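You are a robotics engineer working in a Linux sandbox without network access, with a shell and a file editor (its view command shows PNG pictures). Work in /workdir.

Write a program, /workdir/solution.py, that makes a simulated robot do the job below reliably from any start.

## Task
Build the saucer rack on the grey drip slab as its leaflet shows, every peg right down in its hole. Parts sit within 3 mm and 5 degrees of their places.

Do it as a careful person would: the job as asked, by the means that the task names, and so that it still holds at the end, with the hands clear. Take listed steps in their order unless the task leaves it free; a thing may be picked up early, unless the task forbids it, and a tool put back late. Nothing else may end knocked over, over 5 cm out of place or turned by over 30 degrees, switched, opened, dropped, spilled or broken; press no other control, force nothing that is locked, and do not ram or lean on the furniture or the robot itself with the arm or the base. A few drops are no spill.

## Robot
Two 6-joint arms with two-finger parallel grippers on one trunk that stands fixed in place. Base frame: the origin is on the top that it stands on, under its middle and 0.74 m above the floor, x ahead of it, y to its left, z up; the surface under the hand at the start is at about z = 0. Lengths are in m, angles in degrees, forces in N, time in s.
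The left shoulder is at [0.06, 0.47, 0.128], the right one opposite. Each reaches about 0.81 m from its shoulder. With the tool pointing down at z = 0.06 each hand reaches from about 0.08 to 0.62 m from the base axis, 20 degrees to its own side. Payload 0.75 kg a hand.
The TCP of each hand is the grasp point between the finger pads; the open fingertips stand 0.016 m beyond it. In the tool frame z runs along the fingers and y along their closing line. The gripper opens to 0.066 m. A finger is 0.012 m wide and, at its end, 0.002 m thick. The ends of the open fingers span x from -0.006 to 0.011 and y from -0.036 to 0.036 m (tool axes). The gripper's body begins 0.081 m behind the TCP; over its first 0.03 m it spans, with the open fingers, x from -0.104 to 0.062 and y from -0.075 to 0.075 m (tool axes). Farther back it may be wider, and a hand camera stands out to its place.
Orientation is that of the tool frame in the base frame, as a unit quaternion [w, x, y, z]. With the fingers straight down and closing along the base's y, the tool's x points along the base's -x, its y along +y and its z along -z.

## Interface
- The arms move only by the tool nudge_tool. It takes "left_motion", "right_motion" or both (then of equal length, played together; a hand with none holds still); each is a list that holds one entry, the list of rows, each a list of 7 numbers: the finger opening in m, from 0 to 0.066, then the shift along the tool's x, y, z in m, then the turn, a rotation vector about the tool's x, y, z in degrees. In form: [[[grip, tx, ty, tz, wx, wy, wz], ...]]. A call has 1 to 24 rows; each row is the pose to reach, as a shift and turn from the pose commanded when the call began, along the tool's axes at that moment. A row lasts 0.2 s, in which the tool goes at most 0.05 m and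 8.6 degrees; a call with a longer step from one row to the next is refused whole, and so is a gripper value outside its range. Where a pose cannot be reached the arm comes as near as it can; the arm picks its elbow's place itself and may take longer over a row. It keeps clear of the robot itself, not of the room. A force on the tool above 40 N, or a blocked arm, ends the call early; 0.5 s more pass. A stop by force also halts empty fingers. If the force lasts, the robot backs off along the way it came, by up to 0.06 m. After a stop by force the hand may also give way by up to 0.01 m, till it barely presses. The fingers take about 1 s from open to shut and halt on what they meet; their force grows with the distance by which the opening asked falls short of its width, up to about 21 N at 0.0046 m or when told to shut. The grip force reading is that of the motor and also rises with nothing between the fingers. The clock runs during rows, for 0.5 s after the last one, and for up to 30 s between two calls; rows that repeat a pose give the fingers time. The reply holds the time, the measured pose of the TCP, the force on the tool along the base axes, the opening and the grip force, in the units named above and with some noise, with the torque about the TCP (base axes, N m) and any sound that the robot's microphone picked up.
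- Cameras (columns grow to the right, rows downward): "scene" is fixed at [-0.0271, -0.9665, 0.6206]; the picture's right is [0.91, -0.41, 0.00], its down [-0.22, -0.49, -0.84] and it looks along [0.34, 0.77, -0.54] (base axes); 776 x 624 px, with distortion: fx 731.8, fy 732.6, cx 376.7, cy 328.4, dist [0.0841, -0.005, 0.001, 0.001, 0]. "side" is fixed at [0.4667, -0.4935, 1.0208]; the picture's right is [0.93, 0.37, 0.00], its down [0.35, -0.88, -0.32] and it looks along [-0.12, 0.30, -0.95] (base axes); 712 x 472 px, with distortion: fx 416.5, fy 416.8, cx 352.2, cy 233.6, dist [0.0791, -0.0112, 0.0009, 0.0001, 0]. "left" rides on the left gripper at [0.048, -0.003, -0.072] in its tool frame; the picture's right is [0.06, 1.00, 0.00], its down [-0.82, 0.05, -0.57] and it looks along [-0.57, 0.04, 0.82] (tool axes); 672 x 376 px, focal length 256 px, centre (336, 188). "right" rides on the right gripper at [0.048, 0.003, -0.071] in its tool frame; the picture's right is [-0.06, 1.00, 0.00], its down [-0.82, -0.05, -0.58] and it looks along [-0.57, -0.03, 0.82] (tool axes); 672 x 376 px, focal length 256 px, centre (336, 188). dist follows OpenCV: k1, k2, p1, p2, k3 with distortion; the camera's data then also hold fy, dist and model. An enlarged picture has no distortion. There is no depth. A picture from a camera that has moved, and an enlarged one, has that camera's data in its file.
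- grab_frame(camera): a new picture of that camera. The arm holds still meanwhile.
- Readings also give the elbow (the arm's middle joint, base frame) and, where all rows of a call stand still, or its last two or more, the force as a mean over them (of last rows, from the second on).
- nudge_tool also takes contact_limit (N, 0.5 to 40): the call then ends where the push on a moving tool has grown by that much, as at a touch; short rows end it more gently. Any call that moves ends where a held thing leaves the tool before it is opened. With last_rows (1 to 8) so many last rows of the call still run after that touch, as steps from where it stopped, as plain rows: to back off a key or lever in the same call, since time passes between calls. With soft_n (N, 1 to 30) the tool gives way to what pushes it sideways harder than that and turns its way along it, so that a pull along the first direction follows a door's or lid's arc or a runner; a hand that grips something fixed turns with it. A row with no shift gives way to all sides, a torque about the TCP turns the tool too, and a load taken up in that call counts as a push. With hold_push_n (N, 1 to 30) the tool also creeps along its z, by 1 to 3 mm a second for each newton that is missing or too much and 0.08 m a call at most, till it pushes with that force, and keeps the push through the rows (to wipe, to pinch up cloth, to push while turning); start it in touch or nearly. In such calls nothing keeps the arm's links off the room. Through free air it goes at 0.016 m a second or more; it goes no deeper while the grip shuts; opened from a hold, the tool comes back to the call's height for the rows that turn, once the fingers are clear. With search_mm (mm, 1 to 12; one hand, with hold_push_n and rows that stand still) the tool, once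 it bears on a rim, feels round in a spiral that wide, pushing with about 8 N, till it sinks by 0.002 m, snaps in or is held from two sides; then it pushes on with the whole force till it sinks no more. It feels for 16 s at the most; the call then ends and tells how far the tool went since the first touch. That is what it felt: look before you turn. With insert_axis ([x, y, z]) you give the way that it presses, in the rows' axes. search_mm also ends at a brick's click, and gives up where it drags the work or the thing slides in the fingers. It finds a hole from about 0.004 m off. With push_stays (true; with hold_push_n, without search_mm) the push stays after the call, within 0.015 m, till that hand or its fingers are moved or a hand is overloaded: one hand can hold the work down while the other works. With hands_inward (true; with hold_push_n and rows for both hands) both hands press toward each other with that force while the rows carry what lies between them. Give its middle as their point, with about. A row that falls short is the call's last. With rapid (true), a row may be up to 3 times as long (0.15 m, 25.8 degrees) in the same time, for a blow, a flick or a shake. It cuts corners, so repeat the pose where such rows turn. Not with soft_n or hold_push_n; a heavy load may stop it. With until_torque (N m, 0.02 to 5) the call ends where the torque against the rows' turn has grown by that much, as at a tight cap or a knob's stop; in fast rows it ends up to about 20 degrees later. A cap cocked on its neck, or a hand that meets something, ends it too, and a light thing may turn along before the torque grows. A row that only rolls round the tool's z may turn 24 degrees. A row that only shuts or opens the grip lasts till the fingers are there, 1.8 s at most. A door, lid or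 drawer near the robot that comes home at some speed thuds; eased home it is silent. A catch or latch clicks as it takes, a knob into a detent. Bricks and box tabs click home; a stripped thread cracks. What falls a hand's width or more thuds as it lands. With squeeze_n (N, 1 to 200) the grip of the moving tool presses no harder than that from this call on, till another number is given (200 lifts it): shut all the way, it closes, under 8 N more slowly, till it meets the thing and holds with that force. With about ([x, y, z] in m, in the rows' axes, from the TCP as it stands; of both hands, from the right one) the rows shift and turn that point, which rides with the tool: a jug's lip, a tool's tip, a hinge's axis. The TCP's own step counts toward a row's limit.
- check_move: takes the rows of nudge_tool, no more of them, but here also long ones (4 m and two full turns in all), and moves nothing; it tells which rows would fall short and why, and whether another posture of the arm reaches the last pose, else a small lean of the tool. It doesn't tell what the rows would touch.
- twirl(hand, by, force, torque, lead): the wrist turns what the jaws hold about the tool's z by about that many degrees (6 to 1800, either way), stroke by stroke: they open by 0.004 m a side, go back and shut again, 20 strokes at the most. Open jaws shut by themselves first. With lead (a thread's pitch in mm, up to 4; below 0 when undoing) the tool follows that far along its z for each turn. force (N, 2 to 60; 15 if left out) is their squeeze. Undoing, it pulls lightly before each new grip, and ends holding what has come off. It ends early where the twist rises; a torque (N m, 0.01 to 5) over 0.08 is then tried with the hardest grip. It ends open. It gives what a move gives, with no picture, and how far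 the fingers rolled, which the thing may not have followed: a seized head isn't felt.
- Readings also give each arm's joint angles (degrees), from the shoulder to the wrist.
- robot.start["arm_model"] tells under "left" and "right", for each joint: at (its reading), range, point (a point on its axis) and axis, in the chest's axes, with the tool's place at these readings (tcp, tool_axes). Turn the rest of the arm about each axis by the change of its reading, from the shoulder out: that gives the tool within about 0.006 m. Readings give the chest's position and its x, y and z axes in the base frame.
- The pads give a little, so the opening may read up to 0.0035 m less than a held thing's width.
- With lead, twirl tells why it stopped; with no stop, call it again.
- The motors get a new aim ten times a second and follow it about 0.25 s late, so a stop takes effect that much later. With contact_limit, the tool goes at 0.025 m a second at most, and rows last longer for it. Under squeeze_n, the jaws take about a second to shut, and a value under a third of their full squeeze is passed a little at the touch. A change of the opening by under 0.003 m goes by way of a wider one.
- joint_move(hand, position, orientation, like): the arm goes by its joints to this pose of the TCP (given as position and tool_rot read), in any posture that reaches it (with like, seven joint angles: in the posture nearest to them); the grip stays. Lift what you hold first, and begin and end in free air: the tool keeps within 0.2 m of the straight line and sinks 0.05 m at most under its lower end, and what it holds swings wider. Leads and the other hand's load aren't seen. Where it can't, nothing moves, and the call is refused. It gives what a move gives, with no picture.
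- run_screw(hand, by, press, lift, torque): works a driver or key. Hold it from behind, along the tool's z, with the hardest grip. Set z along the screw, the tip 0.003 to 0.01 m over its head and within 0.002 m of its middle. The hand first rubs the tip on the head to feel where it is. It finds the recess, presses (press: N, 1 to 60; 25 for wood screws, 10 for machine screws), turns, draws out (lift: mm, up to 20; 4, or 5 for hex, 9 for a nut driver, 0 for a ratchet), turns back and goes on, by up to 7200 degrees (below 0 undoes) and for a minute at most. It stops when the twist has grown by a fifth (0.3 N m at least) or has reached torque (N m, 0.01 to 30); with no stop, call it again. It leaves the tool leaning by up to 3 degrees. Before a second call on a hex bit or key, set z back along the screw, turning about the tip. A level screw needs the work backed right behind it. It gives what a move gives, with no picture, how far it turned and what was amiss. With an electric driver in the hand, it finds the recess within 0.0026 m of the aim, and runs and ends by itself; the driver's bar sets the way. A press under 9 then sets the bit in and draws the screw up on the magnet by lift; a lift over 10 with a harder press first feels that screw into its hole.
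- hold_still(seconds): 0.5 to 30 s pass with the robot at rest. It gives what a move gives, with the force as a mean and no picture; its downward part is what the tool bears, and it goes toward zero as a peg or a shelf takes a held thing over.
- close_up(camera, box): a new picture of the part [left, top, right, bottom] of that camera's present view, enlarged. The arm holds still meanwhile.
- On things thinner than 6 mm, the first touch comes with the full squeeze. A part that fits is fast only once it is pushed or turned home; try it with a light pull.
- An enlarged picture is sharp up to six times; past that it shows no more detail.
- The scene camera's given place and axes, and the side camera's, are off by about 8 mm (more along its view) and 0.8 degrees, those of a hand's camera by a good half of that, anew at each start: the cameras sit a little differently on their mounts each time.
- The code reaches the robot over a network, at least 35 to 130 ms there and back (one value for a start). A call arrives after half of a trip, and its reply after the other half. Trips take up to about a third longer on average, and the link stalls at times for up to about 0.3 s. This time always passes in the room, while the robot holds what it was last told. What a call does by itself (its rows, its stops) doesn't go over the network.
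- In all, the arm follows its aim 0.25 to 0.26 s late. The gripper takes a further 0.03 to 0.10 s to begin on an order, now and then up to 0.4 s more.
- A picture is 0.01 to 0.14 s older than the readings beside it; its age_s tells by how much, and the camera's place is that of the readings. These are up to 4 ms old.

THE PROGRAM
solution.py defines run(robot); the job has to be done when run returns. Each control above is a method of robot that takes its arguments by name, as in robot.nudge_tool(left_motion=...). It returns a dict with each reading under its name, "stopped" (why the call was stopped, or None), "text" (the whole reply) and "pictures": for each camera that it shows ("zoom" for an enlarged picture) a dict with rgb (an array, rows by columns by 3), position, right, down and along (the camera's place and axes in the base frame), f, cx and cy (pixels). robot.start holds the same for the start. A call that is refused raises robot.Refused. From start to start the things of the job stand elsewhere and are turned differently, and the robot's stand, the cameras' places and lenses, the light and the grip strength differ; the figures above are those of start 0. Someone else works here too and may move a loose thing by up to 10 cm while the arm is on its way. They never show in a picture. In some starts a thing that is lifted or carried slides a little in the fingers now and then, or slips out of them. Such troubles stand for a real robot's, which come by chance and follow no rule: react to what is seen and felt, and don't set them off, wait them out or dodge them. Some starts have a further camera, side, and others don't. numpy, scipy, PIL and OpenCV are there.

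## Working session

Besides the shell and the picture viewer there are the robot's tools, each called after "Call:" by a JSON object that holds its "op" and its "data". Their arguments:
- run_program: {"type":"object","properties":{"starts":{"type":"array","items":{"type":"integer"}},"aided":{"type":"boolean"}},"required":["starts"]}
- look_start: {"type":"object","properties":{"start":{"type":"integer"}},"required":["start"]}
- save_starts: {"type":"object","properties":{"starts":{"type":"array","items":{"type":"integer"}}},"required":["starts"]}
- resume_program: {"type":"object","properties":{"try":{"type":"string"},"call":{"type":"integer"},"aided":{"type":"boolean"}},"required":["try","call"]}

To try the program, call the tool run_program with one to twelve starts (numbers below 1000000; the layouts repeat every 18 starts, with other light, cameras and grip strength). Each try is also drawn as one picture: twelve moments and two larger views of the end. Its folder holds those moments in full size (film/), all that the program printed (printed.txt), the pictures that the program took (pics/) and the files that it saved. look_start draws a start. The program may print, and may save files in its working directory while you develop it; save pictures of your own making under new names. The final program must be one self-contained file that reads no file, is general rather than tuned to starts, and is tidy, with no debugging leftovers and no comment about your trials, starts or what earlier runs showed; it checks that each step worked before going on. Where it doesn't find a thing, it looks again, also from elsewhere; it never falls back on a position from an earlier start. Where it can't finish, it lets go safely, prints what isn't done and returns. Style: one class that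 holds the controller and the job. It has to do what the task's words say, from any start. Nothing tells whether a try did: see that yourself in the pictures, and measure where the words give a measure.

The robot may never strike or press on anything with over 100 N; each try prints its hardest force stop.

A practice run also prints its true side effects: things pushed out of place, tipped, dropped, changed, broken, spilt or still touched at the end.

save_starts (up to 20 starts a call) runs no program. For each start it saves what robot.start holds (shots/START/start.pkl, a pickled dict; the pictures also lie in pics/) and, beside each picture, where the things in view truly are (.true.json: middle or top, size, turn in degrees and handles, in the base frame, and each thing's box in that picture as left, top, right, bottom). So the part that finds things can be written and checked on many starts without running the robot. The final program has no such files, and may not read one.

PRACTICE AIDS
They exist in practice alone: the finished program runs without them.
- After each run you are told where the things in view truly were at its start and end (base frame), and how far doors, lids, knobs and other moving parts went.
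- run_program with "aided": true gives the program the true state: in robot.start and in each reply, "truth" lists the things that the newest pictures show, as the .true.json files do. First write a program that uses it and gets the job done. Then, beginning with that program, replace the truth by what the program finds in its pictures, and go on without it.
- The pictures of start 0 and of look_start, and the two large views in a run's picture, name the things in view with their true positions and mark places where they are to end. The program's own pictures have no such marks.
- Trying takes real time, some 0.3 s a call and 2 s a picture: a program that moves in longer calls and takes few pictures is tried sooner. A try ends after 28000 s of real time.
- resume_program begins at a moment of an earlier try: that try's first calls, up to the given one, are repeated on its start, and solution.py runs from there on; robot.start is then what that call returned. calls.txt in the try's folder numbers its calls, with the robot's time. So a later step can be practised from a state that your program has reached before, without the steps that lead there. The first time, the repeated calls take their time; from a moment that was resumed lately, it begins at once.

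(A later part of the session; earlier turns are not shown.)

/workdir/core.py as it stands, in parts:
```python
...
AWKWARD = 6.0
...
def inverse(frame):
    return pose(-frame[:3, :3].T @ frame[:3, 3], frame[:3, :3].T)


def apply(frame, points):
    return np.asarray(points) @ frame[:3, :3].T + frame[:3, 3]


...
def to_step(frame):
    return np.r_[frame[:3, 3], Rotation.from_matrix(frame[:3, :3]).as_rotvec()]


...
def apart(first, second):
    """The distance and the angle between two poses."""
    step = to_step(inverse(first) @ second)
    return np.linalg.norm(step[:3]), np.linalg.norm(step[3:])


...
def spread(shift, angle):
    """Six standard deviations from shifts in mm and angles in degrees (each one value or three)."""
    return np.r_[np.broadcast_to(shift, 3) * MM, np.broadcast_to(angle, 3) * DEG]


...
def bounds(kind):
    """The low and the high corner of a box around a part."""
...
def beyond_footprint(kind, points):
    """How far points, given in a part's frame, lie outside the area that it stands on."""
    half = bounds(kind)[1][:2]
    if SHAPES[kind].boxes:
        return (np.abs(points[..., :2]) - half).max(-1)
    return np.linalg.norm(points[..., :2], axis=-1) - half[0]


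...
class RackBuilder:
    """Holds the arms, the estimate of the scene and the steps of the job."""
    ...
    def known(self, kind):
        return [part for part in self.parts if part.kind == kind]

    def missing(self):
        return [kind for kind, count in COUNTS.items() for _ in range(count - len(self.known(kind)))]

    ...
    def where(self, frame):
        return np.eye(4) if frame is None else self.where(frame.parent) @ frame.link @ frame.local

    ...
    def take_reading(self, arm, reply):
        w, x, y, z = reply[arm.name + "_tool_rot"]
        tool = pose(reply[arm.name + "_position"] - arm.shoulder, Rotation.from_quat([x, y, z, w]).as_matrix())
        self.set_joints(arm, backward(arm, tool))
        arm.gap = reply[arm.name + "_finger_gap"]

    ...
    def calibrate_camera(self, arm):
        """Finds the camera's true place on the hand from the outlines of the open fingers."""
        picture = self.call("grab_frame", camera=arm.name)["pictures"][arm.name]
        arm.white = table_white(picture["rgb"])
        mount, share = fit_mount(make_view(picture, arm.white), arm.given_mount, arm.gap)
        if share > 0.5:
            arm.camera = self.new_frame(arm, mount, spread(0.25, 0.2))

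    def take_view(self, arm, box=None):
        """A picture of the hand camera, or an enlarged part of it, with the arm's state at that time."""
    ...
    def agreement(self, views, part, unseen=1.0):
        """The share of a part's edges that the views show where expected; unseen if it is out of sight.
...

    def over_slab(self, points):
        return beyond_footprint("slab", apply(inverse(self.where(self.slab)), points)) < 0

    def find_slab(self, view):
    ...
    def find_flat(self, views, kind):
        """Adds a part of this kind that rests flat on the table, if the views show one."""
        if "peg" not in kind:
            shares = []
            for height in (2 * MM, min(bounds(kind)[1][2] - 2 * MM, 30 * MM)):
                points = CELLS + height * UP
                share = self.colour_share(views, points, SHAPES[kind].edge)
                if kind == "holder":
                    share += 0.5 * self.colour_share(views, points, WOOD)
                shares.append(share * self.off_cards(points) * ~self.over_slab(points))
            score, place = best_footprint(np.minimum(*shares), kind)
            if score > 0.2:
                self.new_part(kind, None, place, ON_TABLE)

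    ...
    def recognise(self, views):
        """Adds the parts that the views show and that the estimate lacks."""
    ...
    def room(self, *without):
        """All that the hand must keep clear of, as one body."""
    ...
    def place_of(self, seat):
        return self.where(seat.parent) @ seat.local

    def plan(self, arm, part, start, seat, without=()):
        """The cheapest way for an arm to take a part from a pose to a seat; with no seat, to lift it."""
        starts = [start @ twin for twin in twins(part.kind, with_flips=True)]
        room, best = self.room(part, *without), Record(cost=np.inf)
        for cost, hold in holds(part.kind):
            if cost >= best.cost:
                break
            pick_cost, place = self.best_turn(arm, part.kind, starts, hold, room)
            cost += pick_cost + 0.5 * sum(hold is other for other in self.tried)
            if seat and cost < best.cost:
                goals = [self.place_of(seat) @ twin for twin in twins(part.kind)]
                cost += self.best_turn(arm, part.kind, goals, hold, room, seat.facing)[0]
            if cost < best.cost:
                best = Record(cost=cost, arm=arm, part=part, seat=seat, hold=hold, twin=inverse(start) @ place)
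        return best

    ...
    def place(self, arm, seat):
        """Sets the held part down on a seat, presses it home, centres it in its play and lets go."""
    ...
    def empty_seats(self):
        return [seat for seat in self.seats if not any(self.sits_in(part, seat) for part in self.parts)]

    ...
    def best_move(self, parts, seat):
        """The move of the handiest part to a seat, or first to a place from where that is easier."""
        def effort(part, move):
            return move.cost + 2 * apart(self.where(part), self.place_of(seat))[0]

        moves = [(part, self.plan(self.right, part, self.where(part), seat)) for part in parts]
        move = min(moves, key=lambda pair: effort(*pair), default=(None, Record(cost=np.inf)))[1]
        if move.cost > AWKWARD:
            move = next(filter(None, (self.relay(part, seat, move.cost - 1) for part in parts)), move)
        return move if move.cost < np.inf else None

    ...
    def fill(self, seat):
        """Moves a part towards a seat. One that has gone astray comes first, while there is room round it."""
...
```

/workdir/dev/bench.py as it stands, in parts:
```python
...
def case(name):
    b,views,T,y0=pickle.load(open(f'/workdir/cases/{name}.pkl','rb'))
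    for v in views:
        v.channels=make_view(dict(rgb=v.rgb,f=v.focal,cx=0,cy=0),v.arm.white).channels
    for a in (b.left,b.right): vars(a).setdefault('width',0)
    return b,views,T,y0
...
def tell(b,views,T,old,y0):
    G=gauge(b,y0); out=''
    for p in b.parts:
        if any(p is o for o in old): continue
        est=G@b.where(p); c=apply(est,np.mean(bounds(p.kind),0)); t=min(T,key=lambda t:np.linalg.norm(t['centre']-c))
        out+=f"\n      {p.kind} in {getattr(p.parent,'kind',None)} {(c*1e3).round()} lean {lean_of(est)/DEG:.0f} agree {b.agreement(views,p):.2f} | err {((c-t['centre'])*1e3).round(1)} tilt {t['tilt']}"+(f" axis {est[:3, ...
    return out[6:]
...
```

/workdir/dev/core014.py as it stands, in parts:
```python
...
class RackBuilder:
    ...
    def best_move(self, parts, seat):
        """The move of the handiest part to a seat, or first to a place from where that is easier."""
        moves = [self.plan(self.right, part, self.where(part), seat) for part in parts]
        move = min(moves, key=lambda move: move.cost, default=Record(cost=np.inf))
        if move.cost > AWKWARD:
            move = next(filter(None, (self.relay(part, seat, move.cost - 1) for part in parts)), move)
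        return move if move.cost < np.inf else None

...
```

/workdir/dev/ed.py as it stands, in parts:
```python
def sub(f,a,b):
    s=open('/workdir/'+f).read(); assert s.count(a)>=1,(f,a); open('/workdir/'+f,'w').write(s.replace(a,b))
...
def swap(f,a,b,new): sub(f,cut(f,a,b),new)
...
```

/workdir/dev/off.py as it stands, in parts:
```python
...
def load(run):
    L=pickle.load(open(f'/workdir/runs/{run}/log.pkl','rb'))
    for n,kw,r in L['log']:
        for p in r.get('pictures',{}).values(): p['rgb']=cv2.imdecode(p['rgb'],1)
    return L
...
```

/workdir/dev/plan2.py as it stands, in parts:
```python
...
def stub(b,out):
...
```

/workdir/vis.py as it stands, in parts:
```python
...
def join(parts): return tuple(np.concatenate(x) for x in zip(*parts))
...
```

```bash
cd /workdir/dev; for f in ed.py full.py drop.py rec.py bench.py plan3.py sum.sh mkcases.py; do echo "=== $f"; cat $f; done; ls ../cases; cat ../build.py
```

```text
=== ed.py
def sub(f,a,b):
    s=open('/workdir/'+f).read(); assert s.count(a)>=1,(f,a); open('/workdir/'+f,'w').write(s.replace(a,b))
def cut(f,a,b):
    s=open('/workdir/'+f).read(); i=s.index(a); return s[i:s.index(b,i)] if b else s[i:]
def swap(f,a,b,new): sub(f,cut(f,a,b),new)
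A,B,C,D,E,F=['src/'+n for n in ('a_base.py','b_class.py','c_see.py','d_find.py','e_plan.py','f_job.py')]; H='dev/full.py'
=== full.py
import sys, builtins


def install(b, R):
    """logs the steps of a try to trace.txt and draws overlays"""
    out = open("trace.txt", "w"); U = spread(1, 1); t0 = time.time(); G = globals()
    def say(*a):
        print(f"{R.t:6.1f} c{len(R.log):<4}", *a, file=out, flush=True)
    b.say = say
    def tell(*a):
        say('PRINT', *a)
        if a[0][:3] in ('The', 'Not', 'Giv') and 'again' not in a[0]: sys.stdout.write(a[0][:200] + chr(10))
    G['print'] = lambda *a, **k: builtins.print(*a, **k) if k else tell(*a)
    def fmt(v): return "[" + " ".join(f"{x:.1f}" for x in np.ravel(v)) + "]"
    def name(p): return "None" if p is None else f"{getattr(p, 'kind', 'arm')}#{[q is p for q in b.frames].index(True)}"
    def wrap(name, before=None, after=None):
        f = getattr(b, name)
        def g(*a, **k):
            if before: before(*a, **k)
            try: r = f(*a, **k)
            except (RuntimeError, LookupError) as e:
                if not getattr(e, "told", 0): say("  !!", name, e); e.told = 1
                if type(e) not in (RuntimeError, LookupError): say(traceback.format_exc())
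                raise
            if after: after(r, *a, **k)
            return r
        setattr(b, name, g)
    def moved(r, arm, goal, speed=0, free=True, **k):
        e = b.where(arm)[:3, 3] - goal[:3, 3]; rot = Rotation.from_matrix(b.where(arm)[:3, :3] @ goal[:3, :3].T).as_rotvec()
        say("    go" if free else "    PUSH", f"z{goal[2,3]*1e3:.0f}", "err", fmt(e / MM), fmt(rot / DEG), "F", fmt(r[arm.name + "_wrist_force"]), f"gap {arm.gap*1e3:.1f}")
    wrap("go_straight", after=moved)
    wrap("travel", after=lambda r, arm, goal, *a, **k: say("    travel", arm.name, fmt(goal[:3, 3] / MM), "err", fmt((b.where(arm) - goal)[:3, 3] / MM), f"gap {arm.gap*1e3:.1f}"))
    wrap("set_grip", after=lambda r, arm, o: say("    grip", o, f"gap {arm.gap*1e3:.1f}", r[arm.name + "_finger_force"]))
    wrap("pick", before=lambda m: say("PICK", m.arm.name, name(m.part), fmt(b.where(m.part)[:3, 3] / MM), "pitch", round(np.arcsin(m.hold[0, 2]) / DEG), fmt(apply(m.hold, PAD) / MM), "yaw", round(heading(m.twin) / DEG), f"cost {m.cost:.1f} real {time.time()-t0:.0f}"))
    wrap("place", before=lambda arm, seat: say("PLACE", arm.name, seat.kind, name(seat.parent), fmt(b.place_of(seat)[:3, 3] / MM)))
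    wrap("insert", after=lambda r, arm, seat, twin, offset: say("  insert", r, fmt(offset[:2] / MM), "feet", fmt((apply(b.where(arm.held), feet_of(seat.kind)) - b.mates(seat, twin)) / MM)))
    wrap("plan", after=lambda r, arm, part, start, seat, *a: say("  plan", arm.name, name(part), seat and name(seat.parent), f"{r.cost:.2f}"))
    wrap("forget", before=lambda p: say("  FORGET", name(p), fmt(b.where(p)[:3, 3] / MM)))
    wrap("new_part", after=lambda r, *a: say("  NEW", name(r), "in", name(r.parent), fmt(to_step(b.where(r)) / U)))
    wrap("try_pose", after=lambda r, views, kind, place, *a: say("   try", kind, f"{r[0]:.2f}", fmt(to_step(r[1]) / U)))
    for n in ("search", "inspect", "recover", "ready_left", "put_aside", "lay_down", "relay", "let_go", "lift_out", "in_the_way"):
        wrap(n, before=lambda *a, n=n: say(n.upper(), f"real {time.time()-t0:.0f}"))
    slip = G["find_slip"]
    def logged(view, mount, kind, local, most):
        r = slip(view, mount, kind, local, most)
        say(f"     slip gain {r[1]:.1f}", fmt(to_step(pose(-PAD) @ r[0] @ inverse(local) @ pose(PAD)) / U), "JUMP" * bool(r[1] > 5))
        return r
    G["find_slip"] = logged
    count = [0]; before = {}
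    def taken(view, arm, box=None, scale=1.0):
        count[0] += 1; view.number, view.zoom, view.scale = count[0], box, scale
        view.png = list(R.log[-1][2]["pictures"].values())[0]["rgb"]; view.truth = R.log[-1][2].get("truth")
    wrap("take_view", after=taken)
    def pre(views):
        before.clear(); before.update({(id(v), id(p)): inverse(b.camera_of(v)) @ b.where(p) for p in b.parts for v in views})
    def looked(r, views):
        for view in views: draw(view)
    def draw(view):
        arm, txt = view.arm, []
        rgb = cv2.imdecode(view.png, 1)
        im = cv2.resize(np.clip(255 * (0.85 * rgb[..., ::-1] / arm.white.mean()) ** 0.8, 0, 255).astype(np.uint8), None, fx=1.5, fy=1.5, interpolation=cv2.INTER_CUBIC)
        for p in b.parts:
            s = b.edge_samples(view, p)
            if len(s[0]) < 6: continue
            seen = inverse(b.camera_of(view)) @ b.where(p)
            ok = b.measure(view, p, s, np.zeros((6, 6)))[2]
            for q, good in zip(project(view, apply(seen, s[0])), ok):
                cv2.circle(im, tuple(int(round(v)) for v in (q + 0.5) * 1.5 / view.scale - 0.5), 1, (0, 255, 0) if good else (0, 0, 255), -1)
            d = to_step(inverse(before[id(view), id(p)]) @ seen) / U
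            if p is arm.held: txt.insert(0, f"HELD {ok.mean():.2f}/{len(ok)} d{fmt(d)} sd{fmt(np.sqrt(np.diag(b.covariance)[p.slot]) / U)}")
            elif (ok.mean() < 0.5 and len(ok) > 14) or np.abs(d[:3]).max() > 1.5: txt.append(f"{name(p)} {ok.mean():.2f}/{len(ok)} d{fmt(d[:3])}")
        say(f"    look{view.number}", "zoom" if view.zoom else "", "; ".join(txt))
        cv2.imwrite(f"look{view.number:03d}.jpg", im)
    wrap("absorb", before=pre, after=looked)


def run(robot):
    R = Recorder(robot); b = RackBuilder(R); install(b, R); globals().get('extra', lambda *a: 0)(b, R)
    try:
        b.run()
    except Exception:
        b.say(traceback.format_exc()); builtins.print(traceback.format_exc()[-300:])
    for k, p in enumerate(b.parts):
        b.say("end", k, p.kind, (to_step(inverse(b.where(b.slab)) @ b.where(p)) / spread(1, 1)).round(1))
    b.say("offsets", b.right.offsets / DEG, "band", b.right.band / DEG)
    R.dump()
=== drop.py
def extra(b, R):
    """lets a few parts go in mid-carry, to exercise the recovery"""
    rng = np.random.default_rng(int(1e4 * np.abs(R.start["right_position"]).sum()))
    plan = {"rail": rng.integers(2), "bar": rng.integers(2), "cup": 0}
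    b.say("DROPS", plan); seen = {}; armed = [0]
    place, send = b.place, b.send
    def placing(arm, seat):
        if seat.parent is b.slab:
            seen[seat.kind] = seen.get(seat.kind, -1) + 1
            armed[0] = plan.get(seat.kind) == seen[seat.kind]
        return place(arm, seat)
    def sending(arm, aims, grips=None, **k):
        if armed[0] and len(aims) > 5:
            armed[0] = 0; i = int(len(aims) * rng.uniform(0.1, 0.75)); j = min(i + 3, len(aims) - 1); aims = aims[:j + 1] + [aims[j]] * 8
            grips = [0.0] * i + [min(arm.width + 0.008, OPEN)] * 4; grips += [0.0] * (len(aims) - len(grips))
            b.say("LETTING GO", arm.held.kind, b.tool_at(arm, aims[i])[:3, 3])
        return send(arm, aims, grips, **k)
    b.place, b.send = placing, sending
=== rec.py
import pickle, time, traceback
np.set_printoptions(precision=2, suppress=True, linewidth=200)


class Recorder:
    def __init__(s, robot):
        s.r, s.start, s.log, s.Refused = robot, robot.start, [], robot.Refused
        s.t = 0.0

    def __getattr__(s, name):
        def call(**kw):
            reply = getattr(s.r, name)(**kw)
            r = dict(reply)
            r["pictures"] = {k: {**p, "rgb": cv2.imencode(".png", p["rgb"])[1]} for k, p in reply.get("pictures", {}).items()}
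            s.log.append((name, kw, r))
            s.t = reply.get("time_s", s.t)
            return reply
        return call

    def dump(s, extra=None):
        pickle.dump(dict(start=s.start, log=s.log, extra=extra), open("log.pkl", "wb"))
=== bench.py
"""runs recognise on stored cases"""
from off import *
import os
def case(name):
    b,views,T,y0=pickle.load(open(f'/workdir/cases/{name}.pkl','rb'))
    for v in views:
        v.channels=make_view(dict(rgb=v.rgb,f=v.focal,cx=0,cy=0),v.arm.white).channels
    for a in (b.left,b.right): vars(a).setdefault('width',0)
    return b,views,T,y0
def gauge(b,y0): return flat(0.281,y0,0,-90*DEG)@inverse(b.where(b.slab))
def tell(b,views,T,old,y0):
    G=gauge(b,y0); out=''
    for p in b.parts:
        if any(p is o for o in old): continue
        est=G@b.where(p); c=apply(est,np.mean(bounds(p.kind),0)); t=min(T,key=lambda t:np.linalg.norm(t['centre']-c))
        out+=f"\n      {p.kind} in {getattr(p.parent,'kind',None)} {(c*1e3).round()} lean {lean_of(est)/DEG:.0f} agree {b.agreement(views,p):.2f} | err {((c-t['centre'])*1e3).round(1)} tilt {t['tilt']}"+(f" axis {est[:3,2]}" if p.kind=='cup' else '')
    return out[6:]
if __name__=='__main__':
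    for name in sorted(f[:-4] for f in os.listdir('/workdir/cases') if any(a in f for a in sys.argv[1:])):
        b,views,T,y0=case(name); old=list(b.parts); t0=time.time()
        for n in sorted({11,len(views)}):
            b.recognise(views[:n])
            if not b.missing(): break
        print(name,n,b.missing() or '',f'{time.time()-t0:.0f}s',tell(b,views[:n],T,old,y0),flush=True)
=== plan3.py
"""plans the rest of the job from the state after a recorded search"""
from srch1 import *
import plan2
run=sys.argv[1]
for j,(k,b,views,T) in enumerate(searches(run)):
    if j!=int(sys.argv[2]): continue
    b.recognise(views[:11])
    if b.missing(): b.recognise(views)
    print('missing',b.missing()); t0=time.time(); out=[]; plan2.stub(b,out)
    for k in range(int(sys.argv[3]) if len(sys.argv)>3 else 20):
        e=b.empty_seats()
        if not e: break
        try: b.fill(e[0])
        except RuntimeError as x: out.append(f'\n FAIL {x!r}'); break
    print(run,f'{time.time()-t0:.0f}s',''.join(out),flush=True); break
=== sum.sh
for d in "$@"; do echo "== $d $(grep -o 'real [0-9]*' $d/trace.txt | tail -1)"; grep -nE "PRINT (Set|Giv|Not)|FORGET|JUMP|SEARCH|RELAY|READY|PUT_ASIDE|insert False|Traceback" $d/trace.txt | grep -v "^[12]:" | sed 's/  */ /g' | cut -c1-130 | head -${N:-14}; done
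=== mkcases.py
"""stores the recorded searches of runs as cases in /workdir/cases"""
from srch1 import *
import os
os.makedirs('/workdir/cases',exist_ok=True)
for run in sys.argv[1:]:
    n=int(run.split('start')[1])%18; y0=-0.25 if n in (2,5,16) else -0.3 if n==17 else -0.2; seen=[]
    for j,(k,b,views,T) in enumerate(searches(run)):
        key=(tuple(b.missing()),sorted((t['name'],tuple(np.round(t['centre'],2))) for t in T if t['name'] in('peg rail','handle bar','teaspoon holder')))
        if len(views)<11 or key in seen: continue
        seen.append(key); views=views[:22]
        for v in views: v.channels=None
        b.robot=None; pickle.dump((b,views,T,y0),open(f'/workdir/cases/{run[:3]}_{run[9:]}_{j}.pkl','wb')); print(run,j,b.missing(),len(views))
011_63_0.pkl
011_63_1.pkl
012_67_0.pkl
012_67_1.pkl
012_67_3.pkl
012_70_0.pkl
012_70_1.pkl
012_71_0.pkl
012_71_1.pkl
012_71_2.pkl
012_71_3.pkl
012_79_0.pkl
012_79_1.pkl
012_79_2.pkl
012_83_0.pkl
012_83_1.pkl
012_83_2.pkl
013_104_0.pkl
013_90_0.pkl
014_108_0.pkl
014_108_3.pkl
014_108_4.pkl
014_108_5.pkl
014_108_6.pkl
014_110_0.pkl
014_110_1.pkl
014_113_0.pkl
014_113_1.pkl
014_113_2.pkl
014_113_3.pkl
014_116_0.pkl
014_116_1.pkl
014_116_2.pkl
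014_119_0.pkl
014_119_1.pkl
014_119_2.pkl
014_119_3.pkl
014_122_0.pkl
014_122_1.pkl
014_122_2.pkl
014_123_0.pkl
014_123_1.pkl
014_123_2.pkl
014_123_3.pkl
014_125_0.pkl
014_125_2.pkl
014_125_3.pkl
014_125_4.pkl
014_125_5.pkl
import glob,sys
src=[open(f).read().rstrip('\n') for f in sorted(glob.glob('/workdir/src/*.py'))]
out=''
for s in src: out+=s+('\n\n' if False else '\n') if not out else ('\n' if s.startswith('    ') else '\n\n')+s+'\n'
open('/workdir/core.py','w').write(out)
for f in sys.argv[1:]: out+='\n\n'+open('/workdir/'+f).read()
open('/workdir/solution.py','w').write(out)
print(len(out.split('\n')),'lines')
```

```bash
cd /workdir/dev; cat plan2.py; cat > plan4.py <<'EOF'
"""plans on from a stored case"""
from bench import *
import plan2
for name in sys.argv[2:]:
    b,views,T,y0=case(name); old=list(b.parts)
    for n in sorted({11,len(views)}):
        b.recognise(views[:n])
        if not b.missing(): break
    print(name,'missing',b.missing(),tell(b,views[:n],T,old,y0)); t0=time.time(); out=[]; plan2.stub(b,out)
    for k in range(int(sys.argv[1])):
        e=b.empty_seats()
        if not e: break
        try: b.fill(e[0])
        except RuntimeError as x: out.append(f'\n FAIL {x!r}'); break
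    print(f'{time.time()-t0:.0f}s',''.join(out),flush=True)
EOF
(OMP_NUM_THREADS=1 timeout 550 python3 plan4.py 4 014_113_3 014_116_2 014_108_4 014_108_6 > /tmp/p1.txt 2>&1 &) ; OMP_NUM_THREADS=1 timeout 550 python3 plan4.py 4 014_125_5 014_119_3 014_123_3 013_90_0 > /tmp/p2.txt 2>&1; sleep 5; cat /tmp/p1.txt /tmp/p2.txt
```

```text
from off import *
KIND={'peg rail':'rail','handle bar':'bar','teaspoon holder':'cup','short peg':'short peg','tall peg':'tall peg'}
def world(n):
    s=pickle.load(open(f'/workdir/shots/{n}/start.pkl','rb')); b=RackBuilder(Record(start=s)); tr=truth(n)
    sl=[t['centre'][1] for t in tr if t['name']=='drip slab']; y=sl[0] if sl else -0.25 if n in(2,5) else -0.2
    b.slab=b.new_part('slab',None,flat(0.281,y,0,-90*DEG),ON_TABLE); b.new_part('pins',b.slab,np.eye(4),np.zeros(6))
    b.seats=[new_seat(k,b.slab,l,HANDLING[k].depth,b.slab.local[:3,1] if 'peg' in k else None) for k,l in leaflet_steps()]
    P=np.array([t['centre'][:2] for t in tr if t['name'].endswith(' peg')]); yaw=[t['yaw'] for t in tr if t['name']=='tall peg'][0]
    h=b.new_part('holder',None,flat(*P.mean(0),0,(yaw+90)*DEG),ON_TABLE)
    for t in tr:
        if t['name'] in KIND:
            k=KIND[t['name']]
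            if 'peg' in k:
                l=apply(inverse(b.where(h)),t['centre']); b.new_part(k,h,flat(l[0],l[1],0.006),SEATED)
            else: b.new_part(k,None,flat(*t['centre'][:2],0,t['yaw']*DEG),ON_TABLE)
    lo=-0.3 if n==7 else -0.36 if n==12 else -0.42; hi=0.06; x0=0.53
    b.cards=[solid(np.array([(x,y,z) for y in (lo,hi) for z in (0,.28) for x in (x0+z*.577,.9)]))]
    b.bare=1.0*((CELLS[...,0]<0.53)&(CELLS[...,1]<0.15)&(CELLS[...,1]>-0.6))
    for p in b.parts: b.bare*=beyond_footprint(p.kind,apply(inverse(b.where(p)),CELLS))>0.004
    return b
def stub(b,out):
    def follow(arm,legs,speed=1,free=True,**k):
        b.set_joints(arm,legs[-1][-1]); out.append(f'<z{max(apply(b.tool_at(arm,j)@arm.held.local,(0,0,0))[2] for l in legs for j in l)*1e3:.0f}>' if arm.held and arm.held.kind in('cup','rail') else '')
    b.unfold=lambda arm,goal: b.set_joints(arm,b.joints_for(arm,goal)); b.follow=follow; b.ready_left=lambda:None; pl=b.plan
    def pick(m):
        arm,p,twin,hold=m.arm,m.part,m.twin,m.hold
        arm.gap=opening(p.kind); T=above_floor(b.where(p)@twin@hold,b.where(p),p.kind)
        b.travel(arm,drawn_back(T,0.045)); b.set_joints(arm,b.leaning_into_reach(arm,shifted(T,0.03*UP)))
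        b.attach(p,arm,inverse(hold),SEATED); arm.held=p; arm.gap=np.ptp(bounds(p.kind),0)@np.abs(hold[:3,1])
        out.append(f"{'LEFT:' if arm is b.left else ''}{p.kind[0]}{m.cost:.1f}/p{np.arcsin(hold[0,2])/DEG:.0f}/{(apply(hold,PAD)/MM).round().astype(int).tolist()} ".replace(', ',','))
    def release(arm):
        p=arm.held; W=b.where(p); arm.held=None; out.append(f'->laid{to_step(W)/spread(1,1)} ')
        low=bounds(p.kind)[1]; new=flat(*W[:2,3],0,heading(W)) if SHAPES[p.kind].boxes else W
        b.new_part(p.kind,None,new,ASTRAY)
    b.release=release
    def place(arm,seat):
        p=arm.held; goal=b.place_of(seat)
        g=b.best_turn(arm,p.kind,[goal@t for t in twins(p.kind)],inverse(p.local),b.room(p),seat.facing)[1]
        b.travel(arm,shifted(g@inverse(p.local),(seat.depth+HANDLING[p.kind].stop[2]*MM)*UP)); arm.held=None; b.attach(p,seat.parent,seat.local,SEATED)
        if seat.parent is not b.slab: out.append(f'->rest{goal[:2,3]} ')
    b.pick,b.place=pick,place
if __name__=='__main__':
  for n in map(int,sys.argv[1:]):
    b=world(n); t0=time.time(); out=[]; stub(b,out)
    for k in range(20):
        e=b.empty_seats()
        if not e: break
        try: b.park(b.left); b.fill(e[0])
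        except (RuntimeError,LookupError) as x: out.append(f'\n FAIL {x!r}'); break
    print(n,f'{time.time()-t0:.0f}s',b.missing(),''.join(out),flush=True)
014_113_3 missing []  cup in None [ 278. -468.   39.] lean 180 agree 0.96 | err [-0.3 -0.9 -1.2] tilt 180 axis [-0. -0. -1.]
5s c4.4/p45/[0,0,18] <z136>->rest[ 0.35 -0.46] c2.3/p55/[0,0,62] <z96>
014_116_2 missing []  bar in None [ 343. -337.    6.] lean 0 agree 0.43 | err [  3.6  -3.1 -12.1] tilt 0
0s 
 FAIL RuntimeError('no bar is within reach')
014_108_4 missing []  bar in None [ 493. -518.    6.] lean 0 agree 0.87 | err [ 0.3 -0.3 -0.3] tilt 0
0s b0.3/p0/[0,0,8] b0.2/p0/[0,0,8] c0.1/p0/[0,0,62] <z37>
014_108_6 missing []  cup in None [ 174. -343.   27.] lean 90 agree 1.00 | err [-0.   0.1 -0.3] tilt 90 axis [ 0.73 -0.69 -0.  ]
0s c1.9/p45/[0,0,62] <z124>
014_125_5 missing []  cup in None [ 282. -418.   51.] lean 179 agree 1.00 | err [-0.2 -0.6 -1.5] tilt 180 axis [-0.01 -0.02 -1.  ]
6s c3.0/p45/[0,0,18] <z121>->rest[ 0.36 -0.46] c2.3/p55/[0,0,62] <z96>
014_119_3 missing []  cup in None [ 503. -428.   27.] lean 90 agree 0.97 | err [ 0.7 -0.  -0.1] tilt 90 axis [ 0.34  0.94 -0.  ]
1s c5.2/p65/[0,0,62] <z120>
014_123_3 missing []  cup in None [ 265. -432.   27.] lean 90 agree 1.00 | err [ 0.5  0.1 -0.2] tilt 90 axis [0.06 1.   0.  ]
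1s c5.0/p65/[0,0,50] <z107>
013_90_0 missing [] 
5s c3.5/p55/[0,0,18] <z160>->rest[ 0.3  -0.43] c1.9/p45/[0,0,62] <z99>
```

```bash
cd /workdir/dev; cat det4.py srch1.py; OMP_NUM_THREADS=1 timeout 200 python3 bench.py 014_116
```

```text
"""recognise() on the first search of runs"""
from off import *
for run in sys.argv[1:]:
    L=pickle.load(open(f'/workdir/runs/{run}/log.pkl','rb'))
    b=RackBuilder(Record(start=L['start'],Refused=KeyError)); a=b.right; views=[]; t=time.time()
    for name,kw,r in L['log']:
        if name=='nudge_tool' and 'right_motion' in kw: b.take_reading(a,r)
        elif name=='grab_frame' and kw['camera']=='right':
            p=r['pictures']['right']; p['rgb']=cv2.imdecode(p['rgb'],1); b.robot.grab_frame=lambda **k:r
            if a.camera is None: b.calibrate_camera(a); continue
            views.append(b.take_view(a))
            if len(views)==11: break
    fallen=[]; ff=b.find_fallen; b.find_fallen=lambda v,k:(fallen.append(k),ff(v,k)); b.recognise(views)
    print(run,f'{time.time()-t:.0f}s',b.missing() or '',fallen and f'FALLEN {fallen}' or '',' '.join(f'{k[0]}{min(b.agreement(views,p) for p in b.known(k)):.2f}' for k in COUNTS if b.known(k)),flush=True)
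"""re-runs the recorded searches of a run (after the first) with the present code"""
from held2 import *
def searches(run):
    L=pickle.load(open(f'/workdir/runs/{run}/log.pkl','rb'))['log']
    S=pickle.load(open(f'/workdir/runs/{run}/snaps.pkl','rb'))
    for i,(tag,k,st) in enumerate(S):
        if tag!='search' or i==0: continue
        end=S[i+1][1] if i+1<len(S) else len(L)
        b=restore(st); views=[]; T={}
        for n,kw,r in L[k:end]:
            if n=='nudge_tool': b.take_reading(b.right if 'right_motion' in kw else b.left,r)
            if n=='grab_frame' and kw['camera']=='right':
                r=dict(r); p=r['pictures']['right']; r['pictures']={'right':{**p,'rgb':cv2.imdecode(p['rgb'],1)}}
                b.robot=Record(grab_frame=lambda **kw:r,Refused=KeyboardInterrupt); views.append(b.take_view(b.right)); views[-1].rgb=r['pictures']['right']['rgb']
                tr=r['truth']; tr=tr['things'] if isinstance(tr,dict) else tr
                for t in tr: T[t['name'],tuple(np.round(t['centre'],2))]=t
        yield k,b,views,list(T.values())
def report(b,views,T,old,y0):
    G=flat(0.281,y0,0,-90*DEG)@inverse(b.where(b.slab))
    for p in b.parts:
        if any(p is o for o in old): continue
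        est=G@b.where(p); c=apply(est,np.mean(bounds(p.kind),0)); t=min(T,key=lambda t:np.linalg.norm(t['centre']-c))
        print('   new',p.kind,getattr(p.parent,'kind',None),(c*1e3).round(),f'lean {lean_of(est)/DEG:.0f} agree {b.agreement(views,p):.2f} | {t["name"]} err',((c-t['centre'])*1e3).round(1),'tilt',t['tilt'])
if __name__=='__main__':
    run=sys.argv[1]; y0=-0.25 if int(run.split('start')[1])%18 in (2,5,16) else -0.3 if int(run.split('start')[1])%18==17 else -0.2
    for j,(k,b,views,T) in enumerate(searches(run)):
        if len(sys.argv)>2 and str(j) not in sys.argv[2:]: continue
        old=list(b.parts); t0=time.time(); print(run,j,'call',k,len(views),'views; missing',b.missing())
        for n in (11,len(views)):
            b.recognise(views[:n]); print('  after',n,b.missing(),f'{time.time()-t0:.0f}s'); report(b,views[:n],T,old,y0)
            if not b.missing() or n==len(views): break
014_116_0 11  8s  rail in None [ 464. -305.    9.] lean 0 agree 0.99 | err [-0.1 -0.4 -0.1] tilt 0
014_116_1 11  27s  rail in None [ 329. -196.   39.] lean 0 agree 1.00 | err [ 0.2 -0.4 -0.3] tilt 0
014_116_2 11  7s  bar in None [ 343. -337.    6.] lean 0 agree 0.43 | err [  3.6  -3.1 -12.1] tilt 0
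```

```bash
cd /workdir/dev; export OMP_NUM_THREADS=1; R=$(ls ../runs | grep -E '^01[0-4]'); A=$(echo "$R" | awk 'NR%2'); B=$(echo "$R" | awk 'NR%2==0'); (timeout 570 python3 det4.py $A > /tmp/a.txt 2>&1 &); timeout 570 python3 det4.py $B > /tmp/b.txt 2>&1; sleep 8; cat /tmp/a.txt /tmp/b.txt
```

```text
010_start38 18s   h0.94 r0.99 c0.98 b0.75 t0.76 s0.91
010_start46 19s   h0.93 r0.91 c0.99 b0.66 t0.78 s0.94
011_start54 39s  FALLEN ['cup', 'bar'] h0.92 r0.89 c0.99 b0.87 t0.81 s0.96
011_start57 20s   h0.88 r0.82 c1.00 b0.77 t0.81 s0.88
011_start60 22s ['short peg'] FALLEN ['short peg'] h0.96 r0.94 c1.00 b0.87 t0.87 s0.91
011_start63 19s   h0.94 r0.91 c1.00 b0.75 t0.72 s0.94
012_start67 17s   h0.97 r0.89 c1.00 b0.72 t0.75 s0.90
012_start70 22s   h0.93 r1.00 c0.99 b0.77 t0.88 s0.89
012_start79 19s   h0.90 r0.86 c1.00 b0.59 t0.81 s0.95
013_start100 19s   h0.95 r0.96 c1.00 b0.75 t0.76 s0.97
013_start102 19s   h0.96 r0.99 c1.00 b0.86 t0.79 s0.88
013_start106 21s   h0.93 r1.00 c0.99 b0.78 t0.88 s0.87
013_start67 19s   h0.93 r0.87 c1.00 b0.70 t0.72 s0.92
013_start94 20s   h0.93 r0.86 c1.00 b0.79 t0.80 s0.95
014_start108 37s  FALLEN ['cup', 'bar'] h0.95 r0.92 c1.00 b0.85 t0.79 s0.97
014_start113 18s   h0.94 r0.90 c1.00 b0.71 t0.85 s0.83
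010_start41 19s   h0.96 r0.83 c0.99 b0.72 t0.87 s0.81
010_start51 19s   h0.93 r0.99 c1.00 b0.79 t0.87 s0.90
011_start55 20s   h0.94 r0.98 c0.98 b0.77 t0.84 s0.94
011_start58 20s   h0.94 r0.88 c1.00 b0.83 t0.84 s0.95
011_start62 18s   h0.92 r0.97 c1.00 b0.77 t0.83 s0.96
011_start66 19s   h0.91 r0.97 c1.00 b0.74 t0.75 s0.90
012_start68 18s   h0.89 r0.89 c0.99 b0.70 t0.85 s0.96
012_start71 17s   h0.90 r0.72 c0.96 b0.72 t0.76 s0.95
012_start83 18s   h0.93 r0.99 c1.00 b0.84 t0.76 s0.96
013_start101 18s   h0.90 r0.92 c0.98 b0.72 t0.73 s0.95
013_start104 19s   h0.90 r0.87 c0.98 b0.68 t0.84 s0.94
013_start107 18s   h0.93 r0.93 c0.99 b0.77 t0.82 s0.96
013_start90 41s  FALLEN ['cup', 'bar'] h0.94 r0.90 c1.00 b0.82 t0.86 s0.96
013_start97 19s   h0.92 r0.89 c1.00 b0.74 t0.87 s0.99
014_start110 19s   h0.94 r0.96 c0.97 b0.81 t0.84 s0.91
014_start116 16s   h0.95 r0.96 c1.00 b0.76 t0.78 s0.95
014_start122 18s   h0.94 r0.94 c0.98 b0.70 t0.81 s0.89
014_start125 18s   h0.94 r0.99 c1.00 b0.86 t0.84 s0.97
```

```bash
cd /workdir/dev; export OMP_NUM_THREADS=1; cat > det5.py <<'EOF'
"""verbose recognise() on the first search of runs"""
from off import *
import core
for run in sys.argv[1:]:
    L=pickle.load(open(f'/workdir/runs/{run}/log.pkl','rb'))
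    b=RackBuilder(Record(start=L['start'],Refused=KeyError)); a=b.right; views=[]; t=time.time()
    for name,kw,r in L['log']:
        if name=='nudge_tool' and 'right_motion' in kw: b.take_reading(a,r)
        elif name=='grab_frame' and kw['camera']=='right':
            p=r['pictures']['right']; p['rgb']=cv2.imdecode(p['rgb'],1); b.robot.grab_frame=lambda **k:r
            if a.camera is None: b.calibrate_camera(a); continue
            views.append(b.take_view(a))
            if len(views)==11: break
    bf=core.best_footprint
    def g(share,kind):
        r=bf(share,kind); print('  foot',kind,round(r[0],2),to_step(r[1])/spread(1,1)); return r
    core.best_footprint=g
    fo=b.forget; b.forget=lambda p:(print('  forget',p.kind,to_step(b.where(p))/spread(1,1),round(b.agreement(views,p),2)),fo(p))
    fs=b.fit_in_seat
    def h(v,seat):
        r=fs(v,seat)
        if len(b.known('short peg'))==5 and seat.kind=='short peg' and seat.parent is not b.slab: print('   seat',seat.local[:2,3],round(r[0],2))
        return r
    b.fit_in_seat=h
    b.recognise(views); core.best_footprint=bf
    print(run,b.missing(),[(p.kind,(to_step(b.where(p))/spread(1,1)).round().tolist()) for p in b.parts if p.kind in('cup','bar','rail','holder')])
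EOF
(python3 det5.py 011_start60 > /tmp/a.txt 2>&1 &); python3 det5.py 013_start90; sleep 3; cat /tmp/a.txt
```

```text
  foot slab 0.95 [ 308. -228.    0.    0.    0.   90.]
  foot holder 0.67 [294.   50.    0.    0.    0.   12.5]
  foot rail 0.94 [ 450. -224.    0.    0.    0.   90.]
  foot rail 0.92 [ 382. -182.    0.    0.    0.   85.]
  foot cup 0.25 [ 480. -500.    0.    0.    0.    0.]
  foot bar 0.87 [ 376.  -416.     0.     0.     0.    67.5]
  foot bar 0.3 [ 164.  -258.     0.     0.     0.   117.5]
  forget cup [ 479.05 -499.93    0.      0.01    0.     -0.  ] 0.05
  forget bar [ 163.87 -257.97   -0.     -0.     -0.    117.5 ] 0.04
   seat [-0.09  0.02] 0.99
013_start90 [] [('holder', [295.0, 49.0, -0.0, 0.0, -0.0, 13.0]), ('rail', [449.0, -223.0, -0.0, 0.0, -0.0, 89.0]), ('rail', [381.0, -182.0, -0.0, -0.0, -0.0, 86.0]), ('bar', [376.0, -416.0, -0.0, -0.0, -0.0, 67.0]), ('cup', [153.0, -270.0, 1.0, -0.0, -0.0, -172.0]), ('bar', [504.0, -510.0, -0.0, -0.0, -0.0, -19.0])]
  foot slab 0.94 [ 288. -194.    0.    0.    0.   90.]
  foot holder 0.76 [238.   60.    0.    0.    0.    2.5]
  foot rail 0.97 [ 420. -198.    0.    0.    0.   90.]
  foot rail 0.96 [ 374. -174.    0.    0.    0.   90.]
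  foot cup 0.61 [ 338. -430.    0.    0.    0.    0.]
  foot bar 0.94 [ 336.  -498.     0.     0.     0.   167.5]
  foot bar 0.91 [ 218.  -452.     0.     0.     0.    72.5]
   seat [-0.09 -0.02] 0.0
011_start60 ['short peg'] [('holder', [239.0, 60.0, -0.0, 0.0, 0.0, 3.0]), ('rail', [419.0, -198.0, -0.0, -0.0, -0.0, 90.0]), ('rail', [373.0, -174.0, -0.0, -0.0, -0.0, 91.0]), ('cup', [336.0, -430.0, 0.0, -0.0, -0.0, 0.0]), ('bar', [337.0, -499.0, -0.0, 0.0, -0.0, 168.0]), ('bar', [217.0, -453.0, -0.0, -0.0, -0.0, 73.0])]
014_start123 20s   h0.95 r0.97 c1.00 b0.70 t0.84 s0.90
```

```bash
cd /workdir/dev; cat > e1.py <<'EOF'
from ed import *
sub(D,'''    def over_slab(self, points):
        return beyond_footprint("slab", apply(inverse(self.where(self.slab)), points)) < 0
''','''    def over_slab(self, points, margin=0.0):
        return beyond_footprint("slab", apply(inverse(self.where(self.slab)), points)) < margin
''')
sub(D,'''            if score > 0.2:
''','''            if score > 0.2 and not self.over_slab(place[:3, 3], 0.7 * bounds(kind)[1][1]):
''')
swap(F,'''        def effort(part, move):''','''        if move.cost > AWKWARD''','''        moves = [self.plan(self.right, part, self.where(part), seat) for part in parts]
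        move = min(moves, default=Record(cost=np.inf),
                   key=lambda move: move.cost + 2 * apart(self.where(move.part), self.place_of(seat))[0])
''')
sub(E,"self.room(part, *without), Record(cost=np.inf)","self.room(part, *without), Record(cost=np.inf, part=part)")
EOF
python3 e1.py; cd ..; python3 build.py; cat > dev/lint.py <<'EOF'
import ast,re,collections
s=open('/workdir/core.py').read(); t=ast.parse(s)
names=[]
for n in ast.walk(t):
    if isinstance(n,(ast.FunctionDef,ast.ClassDef)): names.append(n.name)
    if isinstance(n,(ast.Import,ast.ImportFrom)): names+=[a.asname or a.name for a in n.names]
for n in t.body:
    if isinstance(n,ast.Assign): names+=[x.id for tg in n.targets for x in ast.walk(tg) if isinstance(x,ast.Name)]
used=collections.Counter([n.id for n in ast.walk(t) if isinstance(n,ast.Name) and isinstance(n.ctx,ast.Load)]+[n.attr for n in ast.walk(t) if isinstance(n,ast.Attribute)])
print('unused',[n for n in names if not used[n]])
for f in ast.walk(t):
    if isinstance(f,ast.FunctionDef):
        st={n.id for n in ast.walk(f) if isinstance(n,ast.Name) and isinstance(n.ctx,ast.Store)}|{a.arg for a in f.args.args}
        ld={n.id for n in ast.walk(f) if isinstance(n,ast.Name) and isinstance(n.ctx,ast.Load)}
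        if st-ld-{'_'}: print(f.name,st-ld-{'_'})
at=collections.defaultdict(set)
for n in ast.walk(t):
    if isinstance(n,ast.Attribute): at[n.attr].add(type(n.ctx).__name__)
print('attrs only stored',[k for k,v in at.items() if v=={'Store'}])
import sys
W=int(sys.argv[1]) if len(sys.argv)>1 else 110
for i,l in enumerate(s.split('\n')):
    if len(l)>W: print(i+1,len(l),l)
EOF
python3 dev/lint.py; cd dev; OMP_NUM_THREADS=1 python3 plan4.py 3 014_116_2
```

```text
1950 lines
unused ['__init__']
tool_at {'self'}
joints_for {'self'}
holds_it {'self'}
learn_friction {'self'}
hand_body {'self'}
attrs only stored []
122 112 # Standard deviations for a held part, in the tool's axes: just gripped, bent by a load, after a slip, and else.
634 112     points = [np.linspace(a, b, 2 + int(np.linalg.norm(b - a) / (8 * MM))) for a, b in hull.points[list(edges)]]
714 114     turns = [turn(yaw * UP) @ (lean, 0, 0) for lean in (7 * DEG, 13 * DEG) for yaw in np.arange(0, 360, 20) * DEG]
881 111         reading = pose(model["tcp"] + shoulder - points[1], nearest_rotation(np.transpose(model["tool_axes"])))
910 111         tool = pose(reply[arm.name + "_position"] - arm.shoulder, Rotation.from_quat([x, y, z, w]).as_matrix())
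947 112                 way, reached = np.where(moving, np.sign(point - reached), way), np.where(moving, point, reached)
948 114                 aims += [reached + way * arm.band] if aims else [start + way * arm.band, reached + way * arm.band]
953 121             if reply[arm.name + "_wrist_force"][2] > 10 and (self.where(arm) - self.tool_at(arm, reached))[2, 3] > 0.006:
1123 112         """For all samples of a part's edges in the views: whether they show, and lie on a hole in the light."""
1199 114             weight = (in_sight(view, pixels, view.hidden) & (local[..., 2] > 0.03)) * np.clip(4 * steep - 2, 0, 1)
1228 111                                    place[:3, 1] if "peg" in kind else None) for kind, local in leaflet_steps()]
1282 112         guess.local = max((guess.local @ twin for twin in twins(kind, with_flips=True)), key=itemgetter((2, 2)))
1297 114             wall = radius * eye * (1, 1, 0) / np.hypot(*eye[:2]) + np.linspace(0.2, 0.8, 8)[:, None] * length * UP
1300 120                 if sign * (eye[2] - height) > 0.15 * np.linalg.norm(eye) and in_sight(view, pixels, view.covered).all():
1342 113             keys, codes = cv2.SIFT_create(contrastThreshold=0.02).detectAndCompute(grey, np.uint8(~view.covered))
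1345 112                 rays = np.c_[(cv2.KeyPoint_convert(keys) - 0.25 - view.centre) / view.focal, np.ones(len(keys))]
1348 112         points = np.concatenate([np.zeros((0, 3)), *(triangulate(*pair) for pair in combinations(features, 2))])
1387 117             if joints is not None and clearance(self.hand_body(arm), self.tool_at(arm, joints), self.room()) > 0.015:
1424 115                 beside = apply(inverse(wrist) @ self.where(part), (points + way * 3 * MM * outward)[kinds != HOLE])
1491 117         for via in [(first + last) / 2, *(self.leaning_into_reach(arm, shifted(middle, shift)) for shift in shifts)]:
1539 114                 options.append((0.15 * abs(joints[5]) + aside + 3 * strain + 5 * abs(tool[2, 1]) + failed, place))
1568 111                 best = Record(cost=cost, arm=arm, part=part, seat=seat, hold=hold, twin=inverse(start) @ place)
1605 113             for rest in self.resting_places(arm, part) if self.plan(arm, part, start, None).cost < limit else ():
014_116_2 missing []  bar in None [ 339. -335.   18.] lean 0 agree 0.79 | err [-0.1 -0.7 -0.3] tilt 0
0s b1.8/p0/[0,0,8] c0.1/p0/[0,0,62] <z40>
```

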